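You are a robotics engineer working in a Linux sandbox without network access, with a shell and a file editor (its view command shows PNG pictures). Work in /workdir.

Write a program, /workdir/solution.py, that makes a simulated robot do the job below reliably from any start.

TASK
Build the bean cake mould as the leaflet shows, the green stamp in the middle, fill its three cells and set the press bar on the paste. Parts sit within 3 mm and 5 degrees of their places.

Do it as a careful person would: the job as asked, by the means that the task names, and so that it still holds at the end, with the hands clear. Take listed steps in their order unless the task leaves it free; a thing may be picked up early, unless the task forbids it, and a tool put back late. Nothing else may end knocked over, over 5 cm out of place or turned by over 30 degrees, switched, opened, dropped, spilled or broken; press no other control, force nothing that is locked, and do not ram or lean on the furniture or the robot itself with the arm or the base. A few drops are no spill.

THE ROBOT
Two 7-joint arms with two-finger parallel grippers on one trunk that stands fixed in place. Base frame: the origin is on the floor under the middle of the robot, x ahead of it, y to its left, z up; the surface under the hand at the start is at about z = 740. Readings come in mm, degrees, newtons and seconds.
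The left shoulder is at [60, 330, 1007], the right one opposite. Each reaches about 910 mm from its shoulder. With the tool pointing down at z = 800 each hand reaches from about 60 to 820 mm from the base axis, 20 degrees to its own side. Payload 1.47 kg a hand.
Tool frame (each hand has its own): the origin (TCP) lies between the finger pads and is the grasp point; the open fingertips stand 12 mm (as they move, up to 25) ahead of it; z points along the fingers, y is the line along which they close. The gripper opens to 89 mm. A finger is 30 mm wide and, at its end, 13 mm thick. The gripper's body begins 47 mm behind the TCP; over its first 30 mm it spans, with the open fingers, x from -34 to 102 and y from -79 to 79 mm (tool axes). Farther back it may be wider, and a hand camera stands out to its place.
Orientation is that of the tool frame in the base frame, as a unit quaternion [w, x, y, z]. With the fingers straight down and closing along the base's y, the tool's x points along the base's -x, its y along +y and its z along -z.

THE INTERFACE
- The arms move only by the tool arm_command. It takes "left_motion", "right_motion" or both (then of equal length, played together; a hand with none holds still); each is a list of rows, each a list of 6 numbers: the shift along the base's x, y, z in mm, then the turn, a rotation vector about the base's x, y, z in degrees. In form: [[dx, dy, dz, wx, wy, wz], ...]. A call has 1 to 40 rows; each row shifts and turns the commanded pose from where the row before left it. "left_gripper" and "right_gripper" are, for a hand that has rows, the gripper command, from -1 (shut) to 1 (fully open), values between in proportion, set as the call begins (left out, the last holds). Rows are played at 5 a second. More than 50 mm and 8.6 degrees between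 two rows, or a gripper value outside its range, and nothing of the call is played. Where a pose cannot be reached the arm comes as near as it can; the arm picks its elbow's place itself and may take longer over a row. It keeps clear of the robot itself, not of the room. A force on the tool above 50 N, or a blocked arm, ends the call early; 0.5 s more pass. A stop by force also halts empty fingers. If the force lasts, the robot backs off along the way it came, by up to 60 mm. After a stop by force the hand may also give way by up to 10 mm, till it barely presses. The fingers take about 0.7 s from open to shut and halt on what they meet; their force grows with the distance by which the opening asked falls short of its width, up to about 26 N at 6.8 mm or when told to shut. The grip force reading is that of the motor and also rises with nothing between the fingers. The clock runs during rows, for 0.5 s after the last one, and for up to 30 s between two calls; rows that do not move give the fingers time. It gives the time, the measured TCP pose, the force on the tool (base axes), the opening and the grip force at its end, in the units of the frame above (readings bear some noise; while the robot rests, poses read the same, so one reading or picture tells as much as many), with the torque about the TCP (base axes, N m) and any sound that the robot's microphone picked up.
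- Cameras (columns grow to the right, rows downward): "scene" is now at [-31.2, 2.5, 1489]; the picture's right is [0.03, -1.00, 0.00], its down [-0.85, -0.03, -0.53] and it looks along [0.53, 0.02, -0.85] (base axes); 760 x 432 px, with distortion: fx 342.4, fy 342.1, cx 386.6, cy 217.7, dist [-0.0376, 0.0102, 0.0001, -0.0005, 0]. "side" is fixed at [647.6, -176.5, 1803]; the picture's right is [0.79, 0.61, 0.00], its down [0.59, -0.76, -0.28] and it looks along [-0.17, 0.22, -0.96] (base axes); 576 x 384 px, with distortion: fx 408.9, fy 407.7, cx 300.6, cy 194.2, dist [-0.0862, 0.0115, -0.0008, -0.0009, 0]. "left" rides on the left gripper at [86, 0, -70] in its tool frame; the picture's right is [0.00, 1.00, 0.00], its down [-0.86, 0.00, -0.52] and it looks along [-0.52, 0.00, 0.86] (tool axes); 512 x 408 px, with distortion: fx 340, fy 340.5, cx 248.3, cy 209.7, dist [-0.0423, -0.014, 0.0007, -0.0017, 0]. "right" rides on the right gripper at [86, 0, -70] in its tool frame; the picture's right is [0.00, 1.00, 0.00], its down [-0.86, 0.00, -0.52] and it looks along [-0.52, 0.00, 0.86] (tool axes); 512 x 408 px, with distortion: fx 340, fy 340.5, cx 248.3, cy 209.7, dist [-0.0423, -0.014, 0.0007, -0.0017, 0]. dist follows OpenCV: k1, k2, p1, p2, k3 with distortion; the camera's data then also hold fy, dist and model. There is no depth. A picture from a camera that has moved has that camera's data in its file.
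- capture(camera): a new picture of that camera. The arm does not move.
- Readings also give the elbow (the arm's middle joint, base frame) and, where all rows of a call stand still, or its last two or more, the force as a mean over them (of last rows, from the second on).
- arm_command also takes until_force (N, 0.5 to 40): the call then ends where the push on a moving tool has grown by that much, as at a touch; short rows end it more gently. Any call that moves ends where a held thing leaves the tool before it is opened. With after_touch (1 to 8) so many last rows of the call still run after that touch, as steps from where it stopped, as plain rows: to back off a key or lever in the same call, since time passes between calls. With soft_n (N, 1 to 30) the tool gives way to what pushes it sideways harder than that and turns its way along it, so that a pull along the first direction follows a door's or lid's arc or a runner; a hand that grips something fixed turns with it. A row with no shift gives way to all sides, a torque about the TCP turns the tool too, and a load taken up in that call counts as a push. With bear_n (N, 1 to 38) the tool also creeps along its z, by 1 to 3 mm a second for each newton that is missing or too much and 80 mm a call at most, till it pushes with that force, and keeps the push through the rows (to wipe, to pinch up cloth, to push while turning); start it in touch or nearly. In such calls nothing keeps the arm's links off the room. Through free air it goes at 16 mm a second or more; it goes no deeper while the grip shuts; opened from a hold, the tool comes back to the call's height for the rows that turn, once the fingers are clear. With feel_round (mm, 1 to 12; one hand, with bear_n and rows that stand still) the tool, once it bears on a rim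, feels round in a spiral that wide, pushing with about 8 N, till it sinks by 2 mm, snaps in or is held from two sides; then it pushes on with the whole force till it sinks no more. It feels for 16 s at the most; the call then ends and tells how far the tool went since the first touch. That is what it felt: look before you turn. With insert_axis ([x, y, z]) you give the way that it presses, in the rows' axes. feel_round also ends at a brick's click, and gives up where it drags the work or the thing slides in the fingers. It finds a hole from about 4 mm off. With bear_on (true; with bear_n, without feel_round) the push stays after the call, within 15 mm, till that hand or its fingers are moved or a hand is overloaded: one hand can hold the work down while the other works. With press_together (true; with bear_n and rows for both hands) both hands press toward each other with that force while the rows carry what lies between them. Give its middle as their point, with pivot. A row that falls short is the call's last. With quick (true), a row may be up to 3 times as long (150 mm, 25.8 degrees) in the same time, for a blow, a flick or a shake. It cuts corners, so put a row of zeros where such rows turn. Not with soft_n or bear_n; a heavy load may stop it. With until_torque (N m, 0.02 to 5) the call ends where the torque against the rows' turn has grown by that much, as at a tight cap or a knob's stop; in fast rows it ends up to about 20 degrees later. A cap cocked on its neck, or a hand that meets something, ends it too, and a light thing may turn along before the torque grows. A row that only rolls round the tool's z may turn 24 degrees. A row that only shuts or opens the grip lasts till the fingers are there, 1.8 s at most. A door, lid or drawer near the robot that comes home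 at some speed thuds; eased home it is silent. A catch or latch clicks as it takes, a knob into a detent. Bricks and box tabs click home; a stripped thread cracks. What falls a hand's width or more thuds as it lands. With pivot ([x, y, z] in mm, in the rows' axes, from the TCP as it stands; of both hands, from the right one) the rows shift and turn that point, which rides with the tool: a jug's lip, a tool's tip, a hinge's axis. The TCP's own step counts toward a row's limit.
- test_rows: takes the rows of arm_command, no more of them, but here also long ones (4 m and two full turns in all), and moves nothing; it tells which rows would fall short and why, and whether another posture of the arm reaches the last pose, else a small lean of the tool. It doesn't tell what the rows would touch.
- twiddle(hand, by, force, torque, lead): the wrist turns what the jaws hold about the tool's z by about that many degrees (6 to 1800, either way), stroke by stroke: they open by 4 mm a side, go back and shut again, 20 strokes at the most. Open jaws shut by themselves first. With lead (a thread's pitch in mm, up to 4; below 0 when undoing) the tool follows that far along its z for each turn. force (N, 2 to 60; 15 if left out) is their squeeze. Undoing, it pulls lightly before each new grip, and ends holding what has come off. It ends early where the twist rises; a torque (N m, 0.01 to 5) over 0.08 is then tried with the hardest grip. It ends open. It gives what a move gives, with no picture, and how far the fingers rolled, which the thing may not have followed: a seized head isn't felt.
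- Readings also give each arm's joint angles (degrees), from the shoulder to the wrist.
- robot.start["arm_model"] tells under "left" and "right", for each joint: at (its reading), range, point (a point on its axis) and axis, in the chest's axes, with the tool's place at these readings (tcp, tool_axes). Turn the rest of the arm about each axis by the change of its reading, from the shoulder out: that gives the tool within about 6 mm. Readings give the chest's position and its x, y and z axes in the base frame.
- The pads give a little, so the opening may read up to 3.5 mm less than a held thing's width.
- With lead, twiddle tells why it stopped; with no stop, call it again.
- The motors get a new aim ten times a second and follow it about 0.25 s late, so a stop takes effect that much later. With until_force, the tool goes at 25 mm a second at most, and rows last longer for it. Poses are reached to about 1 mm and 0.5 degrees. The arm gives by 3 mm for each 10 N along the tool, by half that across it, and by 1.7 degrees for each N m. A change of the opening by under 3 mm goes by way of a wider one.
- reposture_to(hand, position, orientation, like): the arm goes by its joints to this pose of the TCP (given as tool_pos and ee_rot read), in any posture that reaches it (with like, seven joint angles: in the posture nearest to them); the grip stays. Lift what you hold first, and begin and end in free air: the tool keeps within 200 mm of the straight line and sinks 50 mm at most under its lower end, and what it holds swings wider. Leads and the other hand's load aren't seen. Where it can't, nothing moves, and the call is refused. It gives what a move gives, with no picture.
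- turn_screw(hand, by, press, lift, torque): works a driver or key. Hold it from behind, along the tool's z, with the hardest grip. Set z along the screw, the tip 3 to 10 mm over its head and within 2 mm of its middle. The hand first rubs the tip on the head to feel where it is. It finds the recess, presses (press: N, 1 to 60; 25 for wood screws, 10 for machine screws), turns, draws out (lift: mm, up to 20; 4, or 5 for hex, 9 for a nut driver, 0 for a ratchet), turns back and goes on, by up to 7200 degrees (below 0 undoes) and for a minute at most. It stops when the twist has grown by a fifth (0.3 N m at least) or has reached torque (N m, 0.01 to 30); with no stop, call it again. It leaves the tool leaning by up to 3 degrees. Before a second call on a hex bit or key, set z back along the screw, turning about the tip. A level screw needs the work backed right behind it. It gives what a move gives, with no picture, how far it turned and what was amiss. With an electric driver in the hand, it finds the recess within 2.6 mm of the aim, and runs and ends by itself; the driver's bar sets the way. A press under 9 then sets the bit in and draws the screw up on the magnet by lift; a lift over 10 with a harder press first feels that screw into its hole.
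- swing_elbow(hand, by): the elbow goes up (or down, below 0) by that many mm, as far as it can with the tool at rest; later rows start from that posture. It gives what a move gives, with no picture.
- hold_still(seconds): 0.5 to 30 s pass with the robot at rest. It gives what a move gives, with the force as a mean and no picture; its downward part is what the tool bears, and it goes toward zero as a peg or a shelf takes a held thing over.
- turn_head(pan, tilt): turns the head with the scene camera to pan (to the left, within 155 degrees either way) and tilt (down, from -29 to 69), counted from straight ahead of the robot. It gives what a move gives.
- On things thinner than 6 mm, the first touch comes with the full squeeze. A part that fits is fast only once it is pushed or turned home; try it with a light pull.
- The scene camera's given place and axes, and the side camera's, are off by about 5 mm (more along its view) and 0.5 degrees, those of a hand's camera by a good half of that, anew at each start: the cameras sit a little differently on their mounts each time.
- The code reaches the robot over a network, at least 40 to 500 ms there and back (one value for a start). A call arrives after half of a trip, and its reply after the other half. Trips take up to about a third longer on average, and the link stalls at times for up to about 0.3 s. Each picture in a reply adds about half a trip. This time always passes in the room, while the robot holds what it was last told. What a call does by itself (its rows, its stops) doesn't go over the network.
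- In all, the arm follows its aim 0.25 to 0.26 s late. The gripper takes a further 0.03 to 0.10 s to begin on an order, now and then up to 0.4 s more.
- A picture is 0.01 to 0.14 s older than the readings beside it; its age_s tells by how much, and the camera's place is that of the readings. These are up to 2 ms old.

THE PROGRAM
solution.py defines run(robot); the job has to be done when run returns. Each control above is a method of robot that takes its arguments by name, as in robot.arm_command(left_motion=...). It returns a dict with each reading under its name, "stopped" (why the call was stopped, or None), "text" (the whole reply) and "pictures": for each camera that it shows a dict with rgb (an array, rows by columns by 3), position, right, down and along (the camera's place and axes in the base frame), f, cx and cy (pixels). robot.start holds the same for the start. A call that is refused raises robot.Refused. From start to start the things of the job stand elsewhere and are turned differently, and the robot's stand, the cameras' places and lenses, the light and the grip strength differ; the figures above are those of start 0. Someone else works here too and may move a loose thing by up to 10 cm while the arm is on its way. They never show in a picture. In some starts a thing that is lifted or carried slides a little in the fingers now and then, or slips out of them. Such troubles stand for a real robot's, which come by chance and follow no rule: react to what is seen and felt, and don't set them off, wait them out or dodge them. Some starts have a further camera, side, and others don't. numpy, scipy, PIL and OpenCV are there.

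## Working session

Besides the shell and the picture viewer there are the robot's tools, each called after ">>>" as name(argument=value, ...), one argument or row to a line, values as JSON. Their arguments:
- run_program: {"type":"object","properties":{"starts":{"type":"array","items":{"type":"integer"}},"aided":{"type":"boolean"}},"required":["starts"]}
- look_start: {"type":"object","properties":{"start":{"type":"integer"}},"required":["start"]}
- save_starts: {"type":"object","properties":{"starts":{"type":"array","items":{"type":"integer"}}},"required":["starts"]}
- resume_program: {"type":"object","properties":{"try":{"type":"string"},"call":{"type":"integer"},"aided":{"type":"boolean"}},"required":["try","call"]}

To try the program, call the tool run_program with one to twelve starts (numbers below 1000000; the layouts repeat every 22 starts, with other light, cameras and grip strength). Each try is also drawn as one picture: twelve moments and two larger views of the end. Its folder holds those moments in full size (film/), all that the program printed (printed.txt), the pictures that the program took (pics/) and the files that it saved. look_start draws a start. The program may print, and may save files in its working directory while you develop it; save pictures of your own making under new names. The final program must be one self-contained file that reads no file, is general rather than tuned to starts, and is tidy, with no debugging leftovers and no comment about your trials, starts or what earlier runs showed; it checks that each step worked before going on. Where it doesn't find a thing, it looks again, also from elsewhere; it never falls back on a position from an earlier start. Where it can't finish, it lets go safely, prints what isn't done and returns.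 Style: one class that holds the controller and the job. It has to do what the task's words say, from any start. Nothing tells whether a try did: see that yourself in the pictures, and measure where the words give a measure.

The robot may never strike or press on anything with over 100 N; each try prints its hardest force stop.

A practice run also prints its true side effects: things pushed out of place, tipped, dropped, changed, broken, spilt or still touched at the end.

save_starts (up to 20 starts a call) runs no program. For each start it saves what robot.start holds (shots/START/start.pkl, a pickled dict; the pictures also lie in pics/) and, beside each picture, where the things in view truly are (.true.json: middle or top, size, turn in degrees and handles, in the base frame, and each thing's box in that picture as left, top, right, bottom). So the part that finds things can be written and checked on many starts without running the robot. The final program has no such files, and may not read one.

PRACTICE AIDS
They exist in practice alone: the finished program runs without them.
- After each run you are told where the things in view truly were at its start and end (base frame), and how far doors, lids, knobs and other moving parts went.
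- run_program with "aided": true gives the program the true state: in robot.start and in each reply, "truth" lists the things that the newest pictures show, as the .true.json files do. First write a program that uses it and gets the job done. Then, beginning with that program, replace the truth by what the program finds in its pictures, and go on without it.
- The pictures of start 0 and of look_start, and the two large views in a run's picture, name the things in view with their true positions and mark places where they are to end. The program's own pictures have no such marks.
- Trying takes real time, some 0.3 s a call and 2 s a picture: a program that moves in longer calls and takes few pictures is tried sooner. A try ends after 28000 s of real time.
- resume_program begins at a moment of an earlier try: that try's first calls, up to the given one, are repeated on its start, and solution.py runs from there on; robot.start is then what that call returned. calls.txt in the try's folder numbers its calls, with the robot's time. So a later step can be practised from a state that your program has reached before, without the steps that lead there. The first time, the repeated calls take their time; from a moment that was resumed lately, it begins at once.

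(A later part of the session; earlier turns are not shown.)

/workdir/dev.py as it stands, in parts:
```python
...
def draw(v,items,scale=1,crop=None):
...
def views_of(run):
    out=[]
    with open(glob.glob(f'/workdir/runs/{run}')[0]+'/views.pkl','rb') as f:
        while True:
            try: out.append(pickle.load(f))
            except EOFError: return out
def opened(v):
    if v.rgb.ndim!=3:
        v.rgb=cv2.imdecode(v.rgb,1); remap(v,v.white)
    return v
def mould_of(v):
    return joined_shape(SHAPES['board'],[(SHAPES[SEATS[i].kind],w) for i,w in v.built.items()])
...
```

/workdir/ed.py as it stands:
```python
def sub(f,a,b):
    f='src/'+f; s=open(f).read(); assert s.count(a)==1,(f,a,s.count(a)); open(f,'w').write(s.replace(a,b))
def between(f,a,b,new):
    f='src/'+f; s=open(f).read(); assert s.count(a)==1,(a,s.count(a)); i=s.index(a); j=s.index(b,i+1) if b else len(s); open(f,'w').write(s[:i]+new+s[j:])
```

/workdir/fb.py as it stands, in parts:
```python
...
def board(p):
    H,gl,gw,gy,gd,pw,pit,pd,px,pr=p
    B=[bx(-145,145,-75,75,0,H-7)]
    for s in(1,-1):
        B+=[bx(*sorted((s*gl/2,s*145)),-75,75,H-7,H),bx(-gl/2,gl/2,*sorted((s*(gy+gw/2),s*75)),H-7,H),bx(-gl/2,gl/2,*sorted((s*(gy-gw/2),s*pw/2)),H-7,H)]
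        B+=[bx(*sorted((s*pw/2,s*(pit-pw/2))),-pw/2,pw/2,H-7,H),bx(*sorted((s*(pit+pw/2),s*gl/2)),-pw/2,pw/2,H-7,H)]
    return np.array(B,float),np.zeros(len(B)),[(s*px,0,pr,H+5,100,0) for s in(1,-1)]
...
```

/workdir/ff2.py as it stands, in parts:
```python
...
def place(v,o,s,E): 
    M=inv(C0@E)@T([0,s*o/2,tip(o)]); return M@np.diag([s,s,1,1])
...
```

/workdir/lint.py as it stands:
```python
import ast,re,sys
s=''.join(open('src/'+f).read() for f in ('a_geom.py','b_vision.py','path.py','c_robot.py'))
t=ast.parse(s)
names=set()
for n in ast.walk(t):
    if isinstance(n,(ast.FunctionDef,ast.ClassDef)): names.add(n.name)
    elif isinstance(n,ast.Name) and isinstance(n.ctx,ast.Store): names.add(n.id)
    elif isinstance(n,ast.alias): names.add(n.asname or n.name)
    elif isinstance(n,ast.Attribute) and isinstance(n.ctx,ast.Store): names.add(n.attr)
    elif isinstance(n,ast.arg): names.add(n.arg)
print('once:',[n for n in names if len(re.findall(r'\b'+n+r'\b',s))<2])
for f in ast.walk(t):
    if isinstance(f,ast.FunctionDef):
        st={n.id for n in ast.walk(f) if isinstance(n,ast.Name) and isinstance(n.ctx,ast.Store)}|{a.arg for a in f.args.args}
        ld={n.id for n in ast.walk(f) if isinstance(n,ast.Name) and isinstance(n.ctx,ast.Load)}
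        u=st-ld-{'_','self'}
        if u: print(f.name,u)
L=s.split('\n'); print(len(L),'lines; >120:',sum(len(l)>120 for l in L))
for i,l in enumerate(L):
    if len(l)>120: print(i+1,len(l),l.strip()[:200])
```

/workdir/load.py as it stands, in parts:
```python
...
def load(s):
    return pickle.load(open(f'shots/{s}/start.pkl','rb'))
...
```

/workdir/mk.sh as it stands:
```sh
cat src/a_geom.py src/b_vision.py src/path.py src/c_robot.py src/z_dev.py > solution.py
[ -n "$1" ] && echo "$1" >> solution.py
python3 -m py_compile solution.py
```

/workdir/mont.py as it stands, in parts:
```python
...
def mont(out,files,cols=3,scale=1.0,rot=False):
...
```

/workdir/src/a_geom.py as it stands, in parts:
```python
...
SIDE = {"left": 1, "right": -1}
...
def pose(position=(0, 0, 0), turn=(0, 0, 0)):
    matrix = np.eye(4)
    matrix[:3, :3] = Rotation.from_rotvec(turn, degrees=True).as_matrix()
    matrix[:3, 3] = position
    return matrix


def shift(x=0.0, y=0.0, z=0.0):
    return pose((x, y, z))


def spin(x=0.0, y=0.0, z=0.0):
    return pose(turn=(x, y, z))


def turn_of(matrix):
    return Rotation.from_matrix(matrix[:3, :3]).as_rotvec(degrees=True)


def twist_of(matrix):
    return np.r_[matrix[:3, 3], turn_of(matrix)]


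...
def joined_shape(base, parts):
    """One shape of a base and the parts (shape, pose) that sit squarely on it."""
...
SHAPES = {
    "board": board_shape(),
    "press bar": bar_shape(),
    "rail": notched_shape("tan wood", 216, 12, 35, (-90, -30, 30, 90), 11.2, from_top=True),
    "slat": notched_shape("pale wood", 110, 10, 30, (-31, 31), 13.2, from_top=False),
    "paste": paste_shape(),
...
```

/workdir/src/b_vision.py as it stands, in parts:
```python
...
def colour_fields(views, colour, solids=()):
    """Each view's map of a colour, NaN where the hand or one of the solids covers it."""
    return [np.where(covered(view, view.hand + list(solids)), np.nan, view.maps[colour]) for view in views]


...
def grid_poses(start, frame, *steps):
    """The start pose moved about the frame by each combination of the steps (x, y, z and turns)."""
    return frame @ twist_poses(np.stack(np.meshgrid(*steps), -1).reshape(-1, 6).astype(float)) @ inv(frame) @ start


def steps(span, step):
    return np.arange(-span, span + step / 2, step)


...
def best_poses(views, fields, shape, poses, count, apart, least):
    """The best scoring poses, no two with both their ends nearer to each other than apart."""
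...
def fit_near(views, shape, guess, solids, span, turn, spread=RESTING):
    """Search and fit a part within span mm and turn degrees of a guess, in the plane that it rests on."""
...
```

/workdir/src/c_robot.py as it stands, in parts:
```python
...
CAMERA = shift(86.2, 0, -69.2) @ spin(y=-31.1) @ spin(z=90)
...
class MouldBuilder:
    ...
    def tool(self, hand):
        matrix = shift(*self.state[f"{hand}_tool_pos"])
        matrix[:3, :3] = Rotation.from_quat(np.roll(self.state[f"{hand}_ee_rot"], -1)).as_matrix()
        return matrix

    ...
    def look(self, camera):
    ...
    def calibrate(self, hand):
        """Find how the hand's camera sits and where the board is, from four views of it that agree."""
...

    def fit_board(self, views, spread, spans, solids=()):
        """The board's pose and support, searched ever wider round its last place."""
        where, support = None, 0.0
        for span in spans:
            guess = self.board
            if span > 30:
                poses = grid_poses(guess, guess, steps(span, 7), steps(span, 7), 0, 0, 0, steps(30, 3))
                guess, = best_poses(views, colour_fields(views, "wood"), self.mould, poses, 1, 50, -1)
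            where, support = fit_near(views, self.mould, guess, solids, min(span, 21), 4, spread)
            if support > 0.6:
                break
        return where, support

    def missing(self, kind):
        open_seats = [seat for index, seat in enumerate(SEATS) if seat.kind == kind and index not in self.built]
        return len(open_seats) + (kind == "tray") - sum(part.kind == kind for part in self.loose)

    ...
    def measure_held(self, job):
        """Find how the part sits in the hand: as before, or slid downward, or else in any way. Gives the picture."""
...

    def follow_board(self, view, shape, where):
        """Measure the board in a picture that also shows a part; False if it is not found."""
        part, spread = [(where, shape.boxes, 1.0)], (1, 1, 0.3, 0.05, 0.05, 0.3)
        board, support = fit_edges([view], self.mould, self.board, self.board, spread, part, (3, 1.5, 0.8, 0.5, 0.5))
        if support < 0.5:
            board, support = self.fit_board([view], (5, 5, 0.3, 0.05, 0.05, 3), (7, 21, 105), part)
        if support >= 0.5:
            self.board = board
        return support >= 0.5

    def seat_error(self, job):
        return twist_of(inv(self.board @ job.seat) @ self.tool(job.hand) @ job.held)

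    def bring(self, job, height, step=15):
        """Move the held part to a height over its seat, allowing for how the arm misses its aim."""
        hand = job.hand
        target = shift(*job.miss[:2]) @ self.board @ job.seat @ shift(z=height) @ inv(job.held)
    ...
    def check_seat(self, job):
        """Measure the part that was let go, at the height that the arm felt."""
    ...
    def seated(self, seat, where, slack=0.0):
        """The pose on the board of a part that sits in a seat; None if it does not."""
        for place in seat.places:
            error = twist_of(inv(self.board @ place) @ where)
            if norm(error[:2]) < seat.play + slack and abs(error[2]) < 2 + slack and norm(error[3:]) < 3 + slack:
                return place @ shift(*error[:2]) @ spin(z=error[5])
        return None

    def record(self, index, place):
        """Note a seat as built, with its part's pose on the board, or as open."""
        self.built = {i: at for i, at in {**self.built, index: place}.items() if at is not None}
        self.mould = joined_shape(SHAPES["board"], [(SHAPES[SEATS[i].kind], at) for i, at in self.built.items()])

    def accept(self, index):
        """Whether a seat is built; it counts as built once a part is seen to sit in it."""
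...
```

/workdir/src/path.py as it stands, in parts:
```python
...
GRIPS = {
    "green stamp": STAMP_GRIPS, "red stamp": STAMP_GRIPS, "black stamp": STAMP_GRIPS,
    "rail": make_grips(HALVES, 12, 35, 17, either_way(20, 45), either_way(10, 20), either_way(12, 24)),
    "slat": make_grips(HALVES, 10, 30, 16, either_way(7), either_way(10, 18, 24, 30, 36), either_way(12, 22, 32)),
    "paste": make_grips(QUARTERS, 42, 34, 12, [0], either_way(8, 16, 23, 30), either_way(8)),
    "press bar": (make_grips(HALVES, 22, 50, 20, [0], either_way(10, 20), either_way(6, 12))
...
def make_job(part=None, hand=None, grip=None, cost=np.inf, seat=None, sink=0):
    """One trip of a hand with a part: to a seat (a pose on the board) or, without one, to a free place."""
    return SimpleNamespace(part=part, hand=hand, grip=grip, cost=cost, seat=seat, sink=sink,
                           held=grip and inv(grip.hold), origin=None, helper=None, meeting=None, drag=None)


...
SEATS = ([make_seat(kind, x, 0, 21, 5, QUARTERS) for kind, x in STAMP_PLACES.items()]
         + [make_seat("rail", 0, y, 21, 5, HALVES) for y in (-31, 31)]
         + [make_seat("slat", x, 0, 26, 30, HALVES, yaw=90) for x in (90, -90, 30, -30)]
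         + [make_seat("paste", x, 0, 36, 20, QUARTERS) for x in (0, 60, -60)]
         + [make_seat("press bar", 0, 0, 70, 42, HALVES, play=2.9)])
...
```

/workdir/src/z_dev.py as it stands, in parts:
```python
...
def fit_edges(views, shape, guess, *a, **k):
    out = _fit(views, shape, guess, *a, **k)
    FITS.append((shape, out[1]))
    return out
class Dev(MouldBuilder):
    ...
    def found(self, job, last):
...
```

View /workdir/pics/m2.png

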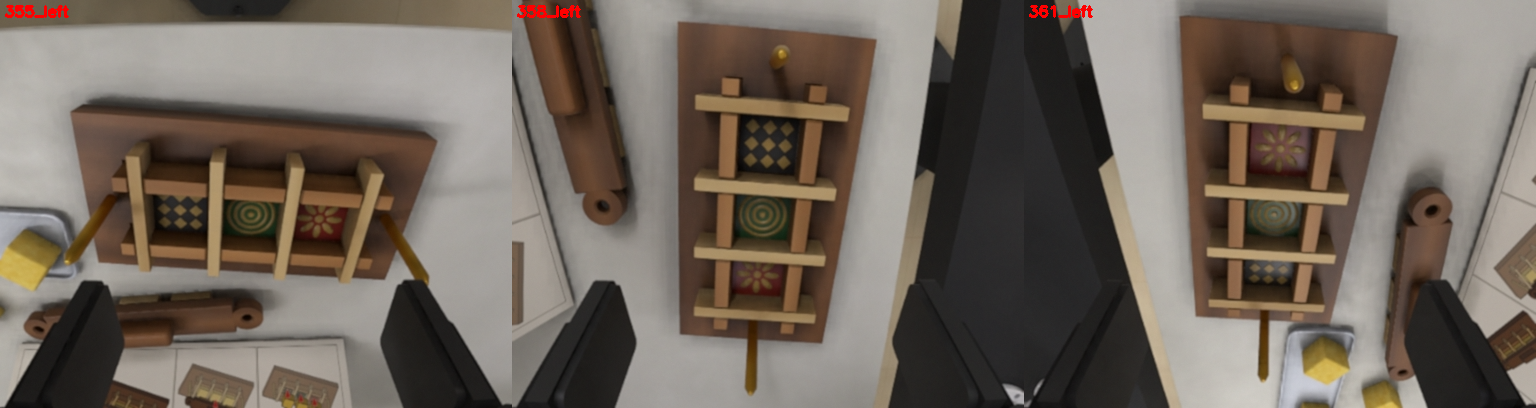

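View /workdir/pics/m.png

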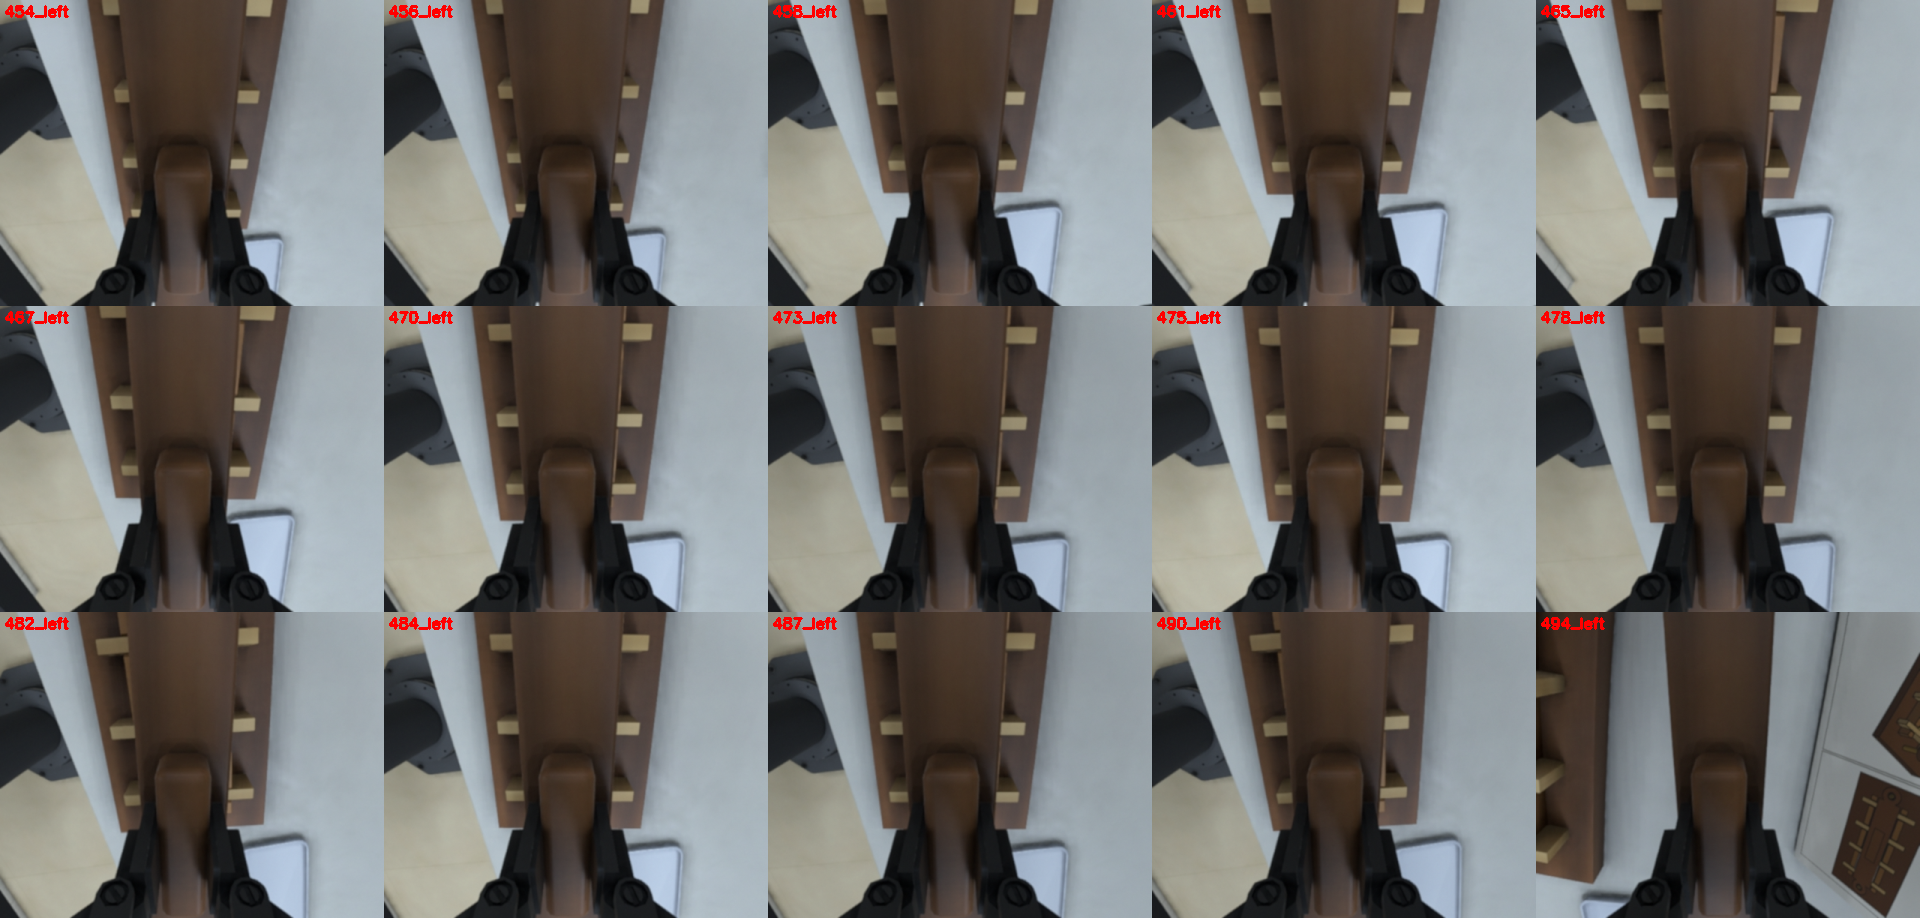

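```bash
cd /workdir; cat runs/046_start1071/pics/454_left.json | head -c 900; echo; cat dev.py; cat load.py; python3 - <<'E'
import json,numpy as np
np.set_printoptions(precision=1,suppress=True)
for n in (445,447,449,454,456,458,461,465,467,470,473,475,478,482,484,487,490,494,525,527,529,534,536,538,541,544):
    j=json.load(open(f'/workdir/runs/046_start1071/pics/{n}_left.json')); print(n,np.array(j['position']),np.round(j['along'],2).tolist(),np.round(j['right'],2).tolist())
E
```

```text
{"position": [551.3, 184.4, 984.4], "right": [0.992, -0.1267, 0.0027], "down": [-0.1099, -0.8496, 0.5159], "along": [-0.0631, -0.512, -0.8567], "f": 340.0, "cx": 248.3, "cy": 209.7, "fy": 340.5, "dist": [-0.0423, -0.014, 0.0007, -0.0017, 0], "model": "radial", "age_s": 0.052}
import pickle,glob,sys,time,numpy as np,cv2
np.set_printoptions(precision=2,suppress=True,linewidth=200)
exec(''.join(open('/workdir/src/'+f).read() for f in ('a_geom.py','b_vision.py','path.py')),globals())
from mont import mont
import load
NAMES={'paste tray':'tray','mould board':'board','mould rail':'rail','cross slat':'slat','flower stamp':'red stamp','ring stamp':'green stamp','lattice stamp':'black stamp','bean paste block':'paste','press bar':'press bar'}
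LEAFLET_BOXES=LEAFLET.boxes
def remap(v,white=None):
    v.rgb=v.rgb.astype(np.float32)
    w=white_of(v.rgb,None if white is None or (white==180).all() else white)
    d=(v.given[2,3]-TABLE_Z-15)/max(0.5,-v.given[2,2])
    v.maps=colour_maps(v.rgb,w,v.focal[0]/max(d,100)); v.white=w
    return v
def survey(s):
    d=glob.glob(f'/workdir/runs/00[678]_start{s}')[0]
    views,T,b=pickle.load(open(d+'/views.pkl','rb'))
    views={k:remap(v,np.full(3,180.)) for k,v in views.items() if v is not None}
    TT={}
    for t in T+load.truth(s): TT[t['name'],tuple(np.round(t['centre'],0))]=t
    return views,list(TT.values()),b
def tpose(t):
    c=np.array(t['centre'],float); c[2]-=t['size'][2]/2
    return pose(c,(0,0,t['yaw']))
def draw(v,items,scale=1,crop=None):
    im=cv2.resize(np.clip(v.rgb,0,255).astype(np.uint8)[:,:,::-1],None,fx=scale,fy=scale,interpolation=cv2.INTER_CUBIC)
    allp=[]
    for shape,w,*rest in items:
        if isinstance(shape,str): shape=SHAPES[shape]
        p,*_=visible_edges(v,shape,w,v.hand+(rest[0] if rest else []))
        if not len(p): continue
        px=(project(v,mapped(inv(v.pose)@w,p))[0]+0.5)*scale-0.5
        allp.append(px)
        for q in px: cv2.circle(im,tuple(np.round(q).astype(int)),0 if scale<3 else 1,(0,255,0) if shape.colour!='green' else (0,0,255),-1)
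    if crop and allp:
        p=allp[0]; lo=np.maximum(p.min(0)-crop,0).astype(int); hi=(p.max(0)+crop).astype(int)
        im=im[lo[1]:hi[1],lo[0]:hi[0]]
    return im[::-1,::-1].copy()
def views_of(run):
    out=[]
    with open(glob.glob(f'/workdir/runs/{run}')[0]+'/views.pkl','rb') as f:
        while True:
            try: out.append(pickle.load(f))
            except EOFError: return out
def opened(v):
    if v.rgb.ndim!=3:
        v.rgb=cv2.imdecode(v.rgb,1); remap(v,v.white)
    return v
def mould_of(v):
    return joined_shape(SHAPES['board'],[(SHAPES[SEATS[i].kind],w) for i,w in v.built.items()])
def refit(make,p0,groups,free=None,iters=4,prior=None):
    """groups: list of [views(or (view,solids) pairs), pose, spread]; Gauss-Newton on shape parameters and poses."""
    p=np.array(p0,float); n=len(p)
    for it in range(iters):
        sh=make(*p); H=np.zeros((n,n)); g=np.zeros(n); ss=[]
        alt=[make(*(p+0.02*np.eye(n)[i])) for i in range(n)]
        for G in groups:
            vs,w,spread,solids=G
            w,sup=fit_edges(vs,sh,w,w,spread,solids,reaches=(1.5,0.8,0.5)); G[1]=w
            A=[];B=[];y=[];W=[]
            for v in vs:
                rows=edge_equations(v,sh,w,w,list(solids),0.8)
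                if not len(rows): continue
                pts=visible_edges(v,sh,w,v.hand+list(solids))[0]
                D=[]
                for a in alt:
                    q=visible_edges(v,a,w,v.hand+list(solids))[0]
                    d=q[None]-pts[:,None]; j=norm(d,axis=2).argmin(1); d=d[np.arange(len(pts)),j]
                    d[norm(d,axis=1)>0.1]=0
                    D.append((rows[:,:3]*d).sum(1)/0.02)
                A.append(rows[:,:6]);B.append(np.array(D).T);y.append(rows[:,6]);W.append(rows[:,7]*np.clip((rows[:,8]-3)/20,0,1)/(1+(rows[:,6]/0.6)**2))
            A,B,y,W=map(np.concatenate,(A,B,y,W))
            AA=A.T*W@A+np.diag(0.25/np.square(spread)); AB=A.T*W@B
            H+=B.T*W@B-AB.T@np.linalg.solve(AA,AB); g+=B.T*W@y-AB.T@np.linalg.solve(AA,A.T*W@y)
            ss.append((sup,np.sqrt(np.average(y**2,weights=W))))
        p=p+np.linalg.solve(H+0.5*np.eye(n),g)
    return p,np.sqrt(np.diag(inv(H+1e-6*np.eye(n))))*0.3,np.array(ss)
import pickle, json, glob, numpy as np
def load(s):
    return pickle.load(open(f'shots/{s}/start.pkl','rb'))
def truth(s):
    T={}
    for f in glob.glob(f'shots/{s}/pics/*.true.json'):
        for t in json.load(open(f))['things']:
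            T[(t['name'],tuple(t['centre']))]=t
    return sorted(T.values(),key=lambda t:t['name'])
445 [700.5 149.6 925. ] [0.05, -0.52, -0.86] [1.0, 0.09, -0.0]
447 [696.4 150.1 888. ] [0.05, -0.52, -0.86] [0.99, 0.1, -0.0]
449 [696.8 150.4 863.3] [0.05, -0.52, -0.86] [0.99, 0.1, -0.0]
454 [551.3 184.4 984.4] [-0.06, -0.51, -0.86] [0.99, -0.13, 0.0]
456 [552.2 182.9 992. ] [-0.06, -0.51, -0.86] [0.99, -0.14, 0.01]
458 [544.2 123.4 979.2] [-0.06, -0.51, -0.86] [0.99, -0.14, 0.01]
461 [544.  122.6 976.1] [-0.06, -0.51, -0.86] [0.99, -0.14, 0.01]
465 [543.1 125.4 962.4] [-0.06, -0.53, -0.84] [0.99, -0.12, 0.01]
467 [543.  122.7 978.3] [-0.06, -0.51, -0.86] [0.99, -0.12, 0.0]
470 [543.  110.3 984.2] [-0.06, -0.39, -0.92] [0.99, -0.14, -0.0]
473 [542.7 114.1 983. ] [-0.06, -0.4, -0.92] [0.99, -0.14, 0.0]
475 [542.4 110.8 988.1] [-0.05, -0.38, -0.92] [0.99, -0.13, -0.0]
478 [544.4 109.5 985.7] [-0.05, -0.38, -0.92] [0.99, -0.13, -0.0]
482 [547.2 110.2 984.5] [-0.08, -0.38, -0.92] [0.98, -0.2, 0.0]
484 [543.5 108.7 988.9] [-0.05, -0.37, -0.93] [0.99, -0.13, -0.0]
487 [543.3 109.9 985.2] [-0.05, -0.38, -0.92] [0.99, -0.13, -0.0]
490 [545.7 107.2 984.5] [-0.08, -0.38, -0.92] [0.98, -0.19, -0.0]
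494 [699.4 136.2 934.4] [0.03, -0.39, -0.92] [1.0, 0.08, 0.0]
525 [716.2 -25.4 920.9] [-0.05, 0.52, -0.85] [-1.0, -0.1, -0.0]
527 [714.1 -23.  885.7] [-0.05, 0.52, -0.85] [-1.0, -0.1, -0.0]
529 [713.6 -22.4 861.9] [-0.05, 0.52, -0.85] [-1.0, -0.1, -0.0]
534 [530.   13.8 984.3] [0.07, 0.52, -0.85] [-0.99, 0.13, -0.0]
536 [529.3  13.1 989.1] [0.07, 0.52, -0.85] [-0.99, 0.14, -0.0]
538 [529.2  12.8 977.5] [0.07, 0.52, -0.85] [-0.99, 0.14, -0.0]
541 [528.7  12.9 932.7] [0.08, 0.52, -0.85] [-0.99, 0.14, -0.01]
544 [527.7  12.4 993.8] [0.08, 0.52, -0.85] [-0.99, 0.14, -0.01]
```

```bash
cd /workdir; cat > rep.py <<'E'
# offline replay of a final-build run's pictures
from dev import *
import json,os
exec(open('/workdir/src/c_robot.py').read(),globals())
class Replay(MouldBuilder):
    def __init__(self,run):
        self.dir=glob.glob(f'/workdir/runs/{run}')[0]+'/pics/'
        self.mount={c:np.eye(4) for c in ('left','right','scene')}; self.offsets={h:[] for h in SIDE}; self.first_white={}
        self.built={}; self.mould=SHAPES['board']; self.loose=[]; self.leaflet=None; self.board=None
        self.robot=self; self.state={}
    def numbers(self,cam): return [int(os.path.basename(f).split('_')[0]) for f in sorted(glob.glob(self.dir+f'*_{cam}.png'))][1:]
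    def capture(self,camera):
        j=json.load(open(f'{self.dir}{self.n:03d}_{camera}.json')); j['rgb']=cv2.imread(f'{self.dir}{self.n:03d}_{camera}.png')[:,:,::-1].copy()
        return {'pictures':{camera:j}}
    def at(self,n,cam,opening=89):
        self.n=n; j=self.capture(cam)['pictures'][cam]
        g=shift(*j['position']); g[:3,:3]=Rotation.from_matrix(np.array([j[k] for k in ('right','down','along')]).T).as_matrix()
        self.state[f'{cam}_tool_pos']=(g@inv(CAMERA))[:3,3]; self.state[f'{cam}_opening']=opening
        return self
    def look_from(self,hand,*a):
        return [self.at(next(self.queue),hand).look(hand)]
    def calib(self,hand,x,y,yaw):
        self.board=pose((x,y,740),(0,0,yaw+180)); self.queue=iter(self.numbers(hand)); self.calibrate(hand)
E
cat > t55.py <<'E'
from rep import *
R=Replay('046_start1071'); R.calib('left',546,98,-97); print('mount',twist_of(R.mount['left']),'board',twist_of(R.board))
for i in range(12): R.record(i,SEATS[i].places[0])
vs=[R.at(n,'left').look('left') for n in (435,438,441)]
R.board,s=R.fit_board(vs,(5,5,0.3,0.05,0.05,3),(7,105)); print('board',twist_of(R.board),s)
b0=R.board.copy()
g=GRIPS['press bar'][0]; print(g.cost)
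job=make_job(SimpleNamespace(kind='press bar'),'left',g)
ims=[]
for n in (454,456,458):
    R.board=b0.copy(); R.at(n,'left',22); v=R.measure_held(job); w=v.tool@job.held
    part=[(w,SHAPES['press bar'].boxes,1.0)]
    b,s=fit_edges([v],R.mould,R.board,R.board,(1,1,0.3,0.05,0.05,0.3),part,(3,1.5,0.8,0.5,0.5))
    print(n,'held',twist_of(job.held@g.hold),'tight',twist_of(inv(b0)@b),s)
    for span in (7,21,105):
        b2,s2=R.fit_board([v],(5,5,0.3,0.05,0.05,3),(span,),part); print('   ',span,twist_of(inv(b0)@b2),s2)
    ims.append(draw(v,[('press bar',w),(R.mould,b,part)],2)[::-1,::-1])
mont('pics/m.png',ims[:2],2)
E
python3 t55.py
```

```text
mount [ 1.15 -3.22 -1.87 -0.33 -0.08 -0.36] board [545.79  98.34 739.94   0.04  -0.03  83.43]
board [541.69  97.43 739.62  -0.03  -0.19  82.64] 0.8489161695264189
0.0
454 held [-0.11 -0.14 -0.18  0.02 -0.17 -0.29] tight [ 0.32  0.07  0.22 -0.04  0.05 -0.01] 0.7387061641366967
    7 [ 0.31  0.07  0.23 -0.04  0.04 -0.01] 0.7387199117157852
    21 [ 0.31  0.07  0.23 -0.04  0.04 -0.01] 0.7387199117157852
    105 [-59.66   0.09   0.29  -0.03   0.04  -0.03] 0.5827319527433688
456 held [-0.22 -0.06 -0.12  0.04 -0.27 -0.4 ] tight [ 0.4  -0.07  0.21 -0.03  0.04 -0.01] 0.7047808117570589
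    7 [ 0.4  -0.07  0.22 -0.03  0.04 -0.01] 0.7148789598755115
    21 [ 0.4  -0.07  0.22 -0.03  0.04 -0.01] 0.7148789598755115
    105 [-59.64  -0.04   0.27  -0.03   0.03  -0.03] 0.5770561660064495
458 held [-0.35 -0.01  0.04  0.06 -0.17 -0.46] tight [ 0.18  0.58  0.08 -0.   -0.   -0.01] 0.8023826547445239
    7 [ 0.19  0.58  0.07 -0.   -0.   -0.02] 0.8024063383320824
    21 [ 0.19  0.58  0.08 -0.   -0.   -0.02] 0.8023935613287445
    105 [ 0.19  0.58  0.08 -0.   -0.   -0.02] 0.8023935613287445
```

View /workdir/pics/m.png

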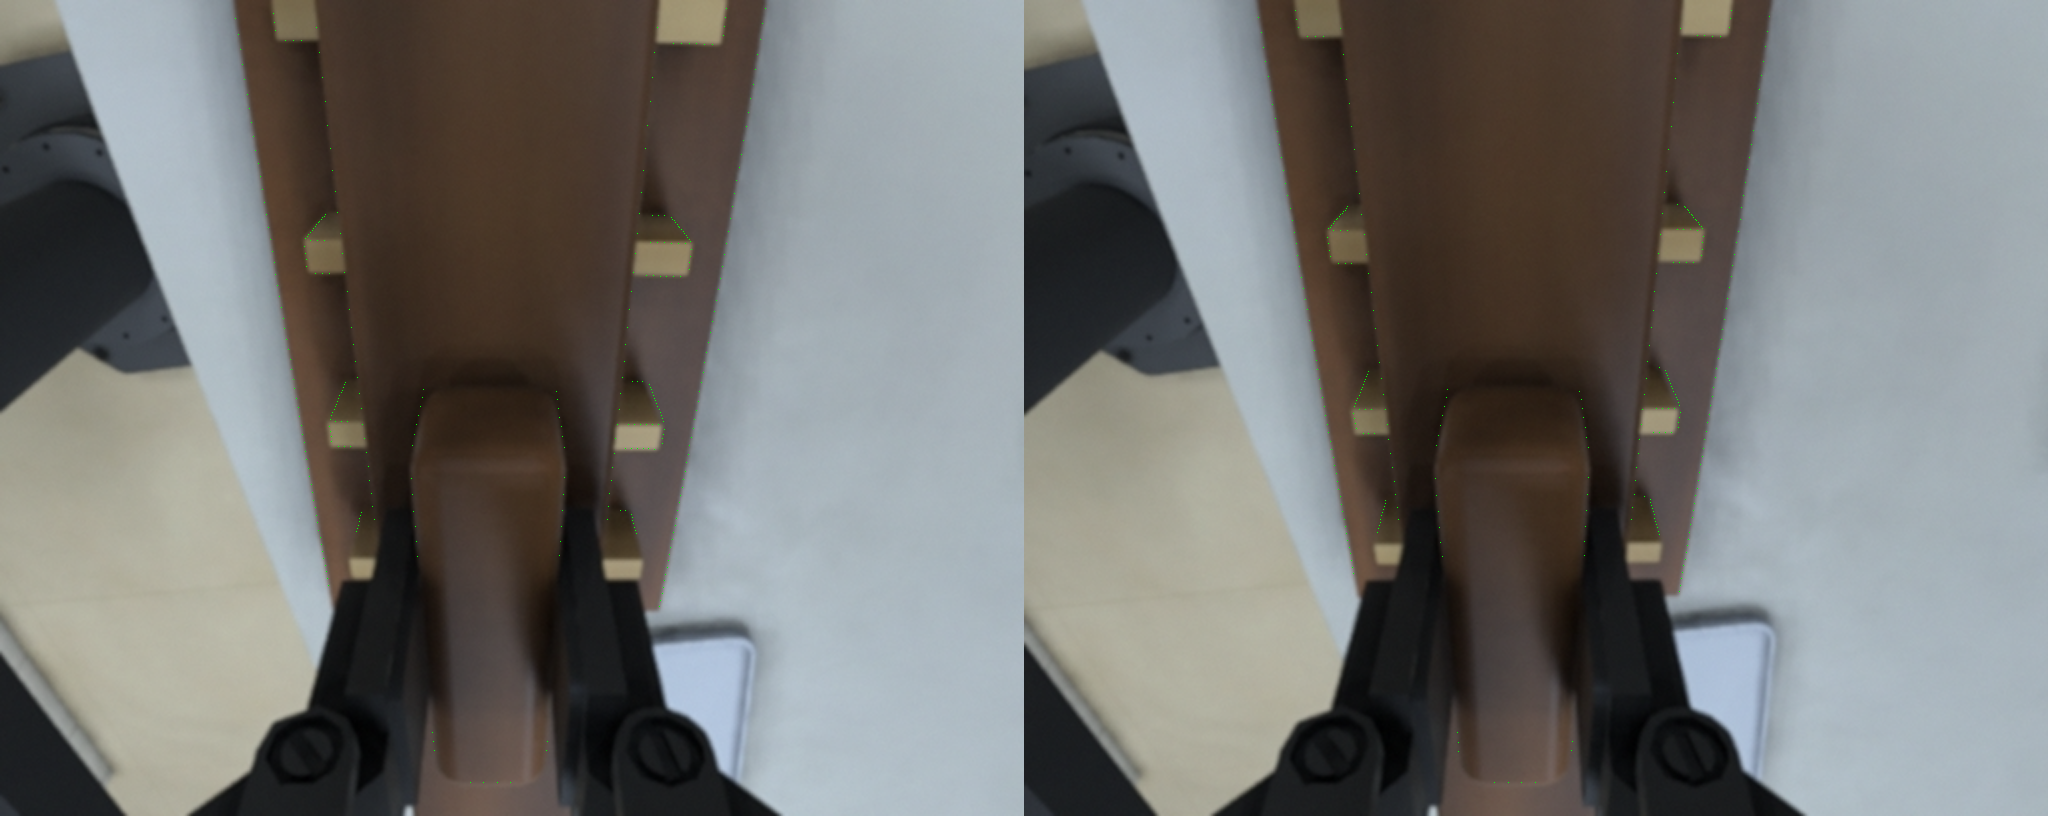

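```bash
cd /workdir; cat > t56.py <<'E'
import sys,glob,re,collections,numpy as np
D=collections.defaultdict(list)
for f in sorted(glob.glob('runs/0[34]*/log.txt')):
    txt=open(f).read(); n=0
    for blk in txt.split('TAKE ')[1:]:
        kind=re.match(r'(.*?) (left|right)',blk).group(1).split()[-1]
        for l in blk.split('\n'):
            m=re.match(r'  meas (#\d+ v\d+) .*board (\S+) (\S+) (\S+) (\S+) (\S+) \|',l)
            if m:
                s=float(m.group(6)); D[kind].append((s,f[5:18],m.group(1)))
                j=np.hypot(float(m.group(2)),float(m.group(3)))
                if j>5: print('jump',f[5:18],kind,'built',n,m.group(1),m.group(2),m.group(3),m.group(5),s)
            n+=l.startswith('  SEATED')
for k,v in D.items():
    s=np.array([a[0] for a in v]); print(k,len(s),np.percentile(s,[0,1,5,25,50]).round(2),sorted(v)[:4])
E
python3 t56.py
```

```text
stamp 779 [0.44 0.73 0.83 0.98 1.  ] [(0.44, '044_start1049', '#81 v23'), (0.61, '044_start1048', '#104 v31'), (0.69, '036_start1030', '#73 v20'), (0.7, '045_start1059', '#73 v20')]
rail 511 [0.83 0.86 0.9  0.95 0.98] [(0.83, '030_start1014', '#201 v62'), (0.84, '045_start1063', '#464 v143'), (0.85, '030_start1013', '#277 v81'), (0.85, '045_start1063', '#451 v138')]
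slat 1210 [0.42 0.53 0.61 0.85 0.9 ] [(0.42, '030_start1022', '#682 v211'), (0.43, '030_start1022', '#728 v222'), (0.45, '030_start1022', '#613 v196'), (0.45, '037_start1038', '#394 v128')]
paste 726 [0.56 0.68 0.76 0.85 0.91] [(0.56, '030_start1018', '#448 v144'), (0.59, '030_start1018', '#445 v143'), (0.61, '030_start1020', '#339 v110'), (0.64, '036_start1034', '#347 v115')]
bar 241 [0.52 0.62 0.75 0.84 0.88] [(0.52, '030_start1016', '#425 v138'), (0.59, '030_start1016', '#423 v137'), (0.59, '030_start1016', '#427 v139'), (0.66, '030_start1016', '#430 v140')]
```

```bash
cd /workdir; cat >> rep.py <<'E'
    def seats_pictures(self):
        calls=[l.split()[-1] for l in open(self.dir+'../calls.txt') if l.strip() and l.split()[0].isdigit()]
        pics=sorted((int(os.path.basename(f).split('_')[0]),os.path.basename(f).split('_')[1][:-4]) for f in glob.glob(self.dir+'*.png')); pics=[p for p in pics if p[0]]
        out=[]; k=-1; cur=None
        for c in calls:
            if c=='capture':
                k+=1
                if cur is not None: cur.append(pics[k])
            elif c=='test_rows': cur=[]; out.append(cur)
            elif c=='reposture_to' and cur: cur=None
        return out
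E
cat > t57.py <<'E'
from rep import *
R=Replay('046_start1071'); R.calib('left',546,98,-97); R.calib('right',546,98,-97)
S=R.seats_pictures(); print([[p[0] for p in s] for s in S])
for i in range(12):
    n,cam=S[i][-1]; seat=SEATS[i]; g=GRIPS[seat.kind][0]
    v=R.at(n,cam,g.release).look(cam)
    for span in (21,): R.board,s=R.fit_board([v],(5,5,0.3,0.05,0.05,3),(span,),[(R.board@seat.places[0],SHAPES[seat.kind].boxes,1.0)])
    part=SimpleNamespace(kind=seat.kind,pose=R.board@seat.places[0]); job=make_job(part,cam,g,0,seat.places[0]); R.loose=[part]
    R.check_seat(job); ok=R.accept(i); print(i,n,seat.kind,ok,round(s,2),twist_of(inv(R.board@seat.places[0])@part.pose),twist_of(R.board)[[0,1,2,5]])
    if not ok: R.record(i,seat.places[0])
vs=[R.at(n,'left').look('left') for n in (435,438,441)]
R.board,s=R.fit_board(vs,(5,5,0.3,0.05,0.05,3),(7,105)); print('board',twist_of(R.board),s)
pickle.dump((R.board,R.built,R.mount),open('t57.pkl','wb'))
b0=R.board.copy()
g=GRIPS['press bar'][0]
job=make_job(SimpleNamespace(kind='press bar'),'left',g)
ims=[]
for n in (454,456,458):
    R.board=b0.copy(); R.at(n,'left',22); v=R.measure_held(job); w=v.tool@job.held
    part=[(w,SHAPES['press bar'].boxes,1.0)]
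    b,s=fit_edges([v],R.mould,R.board,R.board,(1,1,0.3,0.05,0.05,0.3),part,(3,1.5,0.8,0.5,0.5))
    print(n,'held',twist_of(job.held@g.hold),'tight',twist_of(inv(b0)@b),s)
    for span in (7,21,105):
        b2,s2=R.fit_board([v],(5,5,0.3,0.05,0.05,3),(span,),part); print('   ',span,twist_of(inv(b0)@b2),s2)
    ims.append(draw(v,[('press bar',w),(R.mould,b,part)],2)[::-1,::-1])
mont('pics/m.png',ims[:2],2)
E
python3 t57.py
```

```text
[[88, 90, 93, 96, 99], [115, 117, 119, 122, 126], [141, 143, 145, 148, 152, 155], [182, 184, 186, 189, 192], [207, 209, 211, 214, 217], [241, 243, 246, 249, 252], [266, 269, 271, 274, 278, 281], [295, 297, 299, 302, 306, 309], [325, 327, 329, 332, 336, 339], [364, 366, 368, 371, 375], [388, 390, 392, 396, 405], [418, 421, 423, 426, 429], [454, 456, 458, 461, 465, 467, 470, 473, 475, 478, 482, 484, 487, 490], [494], [534, 536, 538, 541, 544]]
0 99 green stamp True 0.94 [-0.2  -0.   -0.1   0.02 -0.03 -0.4 ] [547.1   97.54 739.63  82.88]
1 126 red stamp True 0.99 [ 0.49 -0.2  -0.03  0.01 -0.05  0.04] [545.97  97.6  740.    82.95]
2 155 black stamp True 0.99 [ 0.42  0.43 -0.04  0.01 -0.02  0.01] [546.96  96.44 739.92  82.57]
3 192 rail True 0.92 [ 0.51 -0.13 -0.04 -0.01 -0.11  0.01] [545.33  97.21 739.81  83.23]
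4 217 rail True 0.92 [ 0.78  0.39 -0.01 -0.   -0.14  0.01] [545.11  97.84 740.16  83.19]
5 252 slat True 0.87 [-0.25 -0.92 -0.01  0.13  0.02 -0.2 ] [546.07  97.   740.37  83.29]
6 281 slat True 0.76 [ 1.05  0.72  0.01 -0.09 -0.01 -0.55] [543.28  97.48 739.94  82.53]
7 309 slat True 0.68 [ 0.95 -0.44  0.06  0.23 -0.   -0.65] [542.54  96.61 738.54  83.02]
8 339 slat True 0.73 [ 0.58  0.45  0.05  0.13 -0.03 -0.4 ] [542.1  97.5 739.2  82.8]
9 375 paste True 0.75 [-0.53 -0.7   0.12 -0.01  0.02  0.51] [543.    96.24 738.94  82.11]
10 405 paste True 0.78 [ 0.16 -0.17  0.12  0.01 -0.01  0.13] [541.78  96.46 739.19  82.06]
11 429 paste True 0.69 [-0.3  -0.06  0.12  0.01 -0.06  0.44] [542.9   96.16 739.06  82.21]
board [541.8   97.2  739.45  -0.13  -0.33  82.66] 0.7778657472119891
454 held [-0.11 -0.14 -0.18  0.02 -0.17 -0.29] tight [-0.21  0.19  0.29 -0.01  0.03 -0.01] 0.4910507923637736
    7 [-0.22  0.19  0.28 -0.01  0.03 -0.01] 0.4910908730855647
    21 [-0.22  0.19  0.28 -0.01  0.03 -0.01] 0.4910908730855647
    105 [-60.18   0.19   0.37   0.02   0.03  -0.  ] 0.6736298828517884
456 held [-0.22 -0.06 -0.12  0.04 -0.27 -0.4 ] tight [-0.09  0.04  0.31 -0.01  0.03 -0.01] 0.4314385060209477
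    7 [-0.1   0.04  0.32 -0.    0.02 -0.01] 0.4341402611603173
    21 [-0.1   0.04  0.32 -0.    0.02 -0.  ] 0.40795746293619517
    105 [-60.14   0.03   0.38   0.02   0.02  -0.  ] 0.6778002284875297
458 held [-0.35 -0.01  0.04  0.06 -0.17 -0.46] tight [0.5  0.76 0.27 0.02 0.01 0.03] 0.679644621207907
    7 [0.5  0.76 0.26 0.02 0.01 0.03] 0.684934789700821
    21 [0.5  0.76 0.26 0.02 0.01 0.03] 0.684934789700821
    105 [0.5  0.76 0.26 0.02 0.01 0.03] 0.684934789700821
```

```bash
cd /workdir; cat > t58.py <<'E'
from dev import *
from multiprocessing import Pool
def ideal(i,at): return min(SEATS[i].places,key=lambda p:norm(turn_of(inv(p)@at)))
def one(d):
    import os
    V=views_of(os.path.basename(d)); rng=np.random.default_rng(1); out=[]; seen={}
    for v in V:
        if v.caller!='measure' or not v.job: continue
        k=(v.job['kind'].split()[-1],len(v.built)); seen[k]=seen.get(k,0)+1
        if seen[k]!=2 and not (k[0]=='bar' and seen[k]==3): continue
        opened(v); w=v.tool@v.job['held']; part=[(w,SHAPES[v.job['kind']].boxes,1.0)]; S=[]
        for share in (1,0.5,0):
            parts=[]
            for i,at in v.built.items():
                p=ideal(i,at); t=share*twist_of(inv(p)@at); parts.append((SHAPES[SEATS[i].kind],p@pose(t[:3],t[3:])))
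            m=joined_shape(SHAPES['board'],parts)
            S.append(fit_edges([v],m,v.board,v.board,(1,1,0.3,0.05,0.05,0.3),part,(3,1.5,0.8,0.5,0.5))[1])
        m=mould_of(v); W=[]
        for n in range(4):
            a=rng.uniform(0,360) if n else rng.choice([0,180]); g=v.board@spin(z=a)@shift(rng.uniform(8,50 if not n else 100))@spin(z=-a+(rng.normal(0,4) if n>1 else 0))
            W.append(fit_edges([v],m,g,g,(1,1,0.3,0.05,0.05,0.3),part,(3,1.5,0.8,0.5,0.5))[1])
        out.append((k[0],S,W)); v.rgb=v.maps=None
    return out
if __name__=='__main__':
    with Pool(2) as p: R=sum(p.map(one,sorted(glob.glob('runs/04[45]*'))),[])
    for k in ('stamp','rail','slat','paste','bar'):
        S=np.array([r[1] for r in R if r[0]==k]); W=np.array([r[2] for r in R if r[0]==k])
        print(k,len(S),'right: min',S.min(0),'p10',np.percentile(S,10,axis=0),'median',np.median(S,0))
        print('     wrong: along',np.percentile(W[:,0],[50,90,100]),'any',np.percentile(W[:,1:],[50,90,99,100]))
E
OMP_NUM_THREADS=1 python3 t58.py; grep -h "board is not" runs/0*/log.txt | wc -l;  grep "board is not" runs/0*/log.txt | cut -c1-120
```

```text
stamp 72 right: min [0.84 0.84 0.84] p10 [0.97 0.95 0.96] median [1.   1.   0.99]
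     wrong: along [0.27 0.44 0.59] any [0.11 0.23 0.29 0.32]
rail 48 right: min [0.89 0.87 0.69] p10 [0.94 0.91 0.81] median [0.97 0.97 0.93]
     wrong: along [0.43 0.52 0.61] any [0.21 0.39 0.51 0.54]
slat 96 right: min [0.74 0.81 0.73] p10 [0.85 0.87 0.83] median [0.91 0.93 0.9 ]
     wrong: along [0.3  0.38 0.55] any [0.15 0.24 0.26 0.3 ]
paste 72 right: min [0.76 0.78 0.7 ] p10 [0.81 0.85 0.81] median [0.9  0.92 0.89]
     wrong: along [0.22 0.31 0.5 ] any [0.13 0.24 0.32 0.35]
bar 48 right: min [0.72 0.72 0.64] p10 [0.8  0.83 0.74] median [0.87 0.89 0.83]
     wrong: along [0.14 0.31 0.44] any [0.06 0.17 0.21 0.22]
3
runs/030_start1022/log.txt:  SETBACK the board is not where it was #613 v196 last 628 64 119 board 90 -1
runs/030_start1022/log.txt:  SETBACK the board is not where it was #682 v211 last 628 65 117 board 91 -1
runs/030_start1022/log.txt:  SETBACK the board is not where it was #728 v222 last 625 64 118 board 90 1
```

```bash
cd /workdir; python3 - <<'E'
from ed import *
between('c_robot.py','    def fit_board(self','    def missing(self','''    def fit_board(self, views, spread, spans, solids=()):
        """The board's best pose and its support, searched ever wider round its last place."""
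        fits = []
        for span in spans:
            guess = self.board
            if span > 30:
                poses = grid_poses(guess, guess, steps(span, 7), steps(span, 7), 0, 0, 0, steps(30, 3))
                guess, = best_poses(views, colour_fields(views, "wood"), self.mould, poses, 1, 50, -1)
            fits.append(fit_near(views, self.mould, guess, solids, min(span, 21), 4, spread))
            if fits[-1][1] > 0.6:
                break
        return max(fits, key=lambda fit: fit[1])

''')
between('c_robot.py','    def follow_board(self','    def seat_error(self','''    def follow_board(self, view, shape, where):
        """Measure the board in a picture that also shows a part; False if it is not found.

        The slats repeat along the board, so with them one such picture is trusted only near its last place.
        """
        slatted = any(SEATS[index].kind == "slat" for index in self.built)
        spans, least = ((7, 21), 0.35) if slatted else ((7, 21, 105), 0.5)
        part, spread = [(where, shape.boxes, 1.0)], (1, 1, 0.3, 0.05, 0.05, 0.3)
        board, support = fit_edges([view], self.mould, self.board, self.board, spread, part, (3, 1.5, 0.8, 0.5, 0.5))
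        if support < 0.5:
            board, support = self.fit_board([view], (5, 5, 0.3, 0.05, 0.05, 3), spans, part)
        if support >= least:
            self.board = board
        return support >= least

''')
sub('c_robot.py','''        """The pose on the board of a part that sits in a seat; None if it does not."""''',
'''        """The pose on the board of a part that sits in a seat; None if it does not.

        A picture errs by about as much as the seat's play, so the pose is taken halfway between the two.
        """''')
sub('c_robot.py','return place @ shift(*error[:2]) @ spin(z=error[5])','return place @ shift(*error[:2] / 2) @ spin(z=error[5] / 2)')
E
python3 lint.py; python3 t57.py | tail -13; grep -n "def seated" -A14 src/c_robot.py
```

```text
once: ['__init__']
1713 lines; >120: 0
board [541.77  97.43 739.57  -0.09  -0.24  82.66] 0.8735520606418021
454 held [-0.11 -0.14 -0.18  0.02 -0.17 -0.29] tight [ 0.08  0.11  0.15  0.01  0.02 -0.02] 0.7752368785898116
    7 [ 0.08  0.11  0.15  0.01  0.02 -0.01] 0.8060252772620612
    21 [ 0.08  0.11  0.15  0.01  0.02 -0.02] 0.7648478559076604
    105 [-59.97   0.16   0.29  -0.01   0.03  -0.02] 0.6477257832495296
456 held [-0.22 -0.06 -0.12  0.04 -0.27 -0.4 ] tight [ 0.14 -0.04  0.2   0.02  0.02 -0.  ] 0.7725170784739196
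    7 [ 0.15 -0.03  0.19  0.02  0.02 -0.  ] 0.7725601176785577
    21 [ 0.15 -0.03  0.19  0.02  0.02 -0.  ] 0.7725601176785577
    105 [-59.94   0.01   0.29  -0.01   0.03  -0.02] 0.6662157482116476
458 held [-0.35 -0.01  0.04  0.06 -0.17 -0.46] tight [ 0.25  0.66  0.17  0.03 -0.    0.02] 0.820742362962585
    7 [ 0.25  0.66  0.17  0.03 -0.01  0.02] 0.8308174951967707
    21 [ 0.24  0.67  0.15  0.03 -0.01  0.03] 0.8308169904230852
    105 [ 0.24  0.67  0.15  0.03 -0.01  0.03] 0.8308169904230852
708:    def seated(self, seat, where, slack=0.0):
709-        """The pose on the board of a part that sits in a seat; None if it does not.
710-
711-        A picture errs by about as much as the seat's play, so the pose is taken halfway between the two.
712-        """
713-        for place in seat.places:
714-            error = twist_of(inv(self.board @ place) @ where)
715-            if norm(error[:2]) < seat.play + slack and abs(error[2]) < 2 + slack and norm(error[3:]) < 3 + slack:
716-                return place @ shift(*error[:2] / 2) @ spin(z=error[5] / 2)
717-        return None
718-
719-    def record(self, index, place):
720-        """Note a seat as built, with its part's pose on the board, or as open."""
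721-        self.built = {i: at for i, at in {**self.built, index: place}.items() if at is not None}
722-        self.mould = joined_shape(SHAPES["board"], [(SHAPES[SEATS[i].kind], at) for i, at in self.built.items()])
```

```bash
cd /workdir; sh mk.sh
```

```text
(no output)
```

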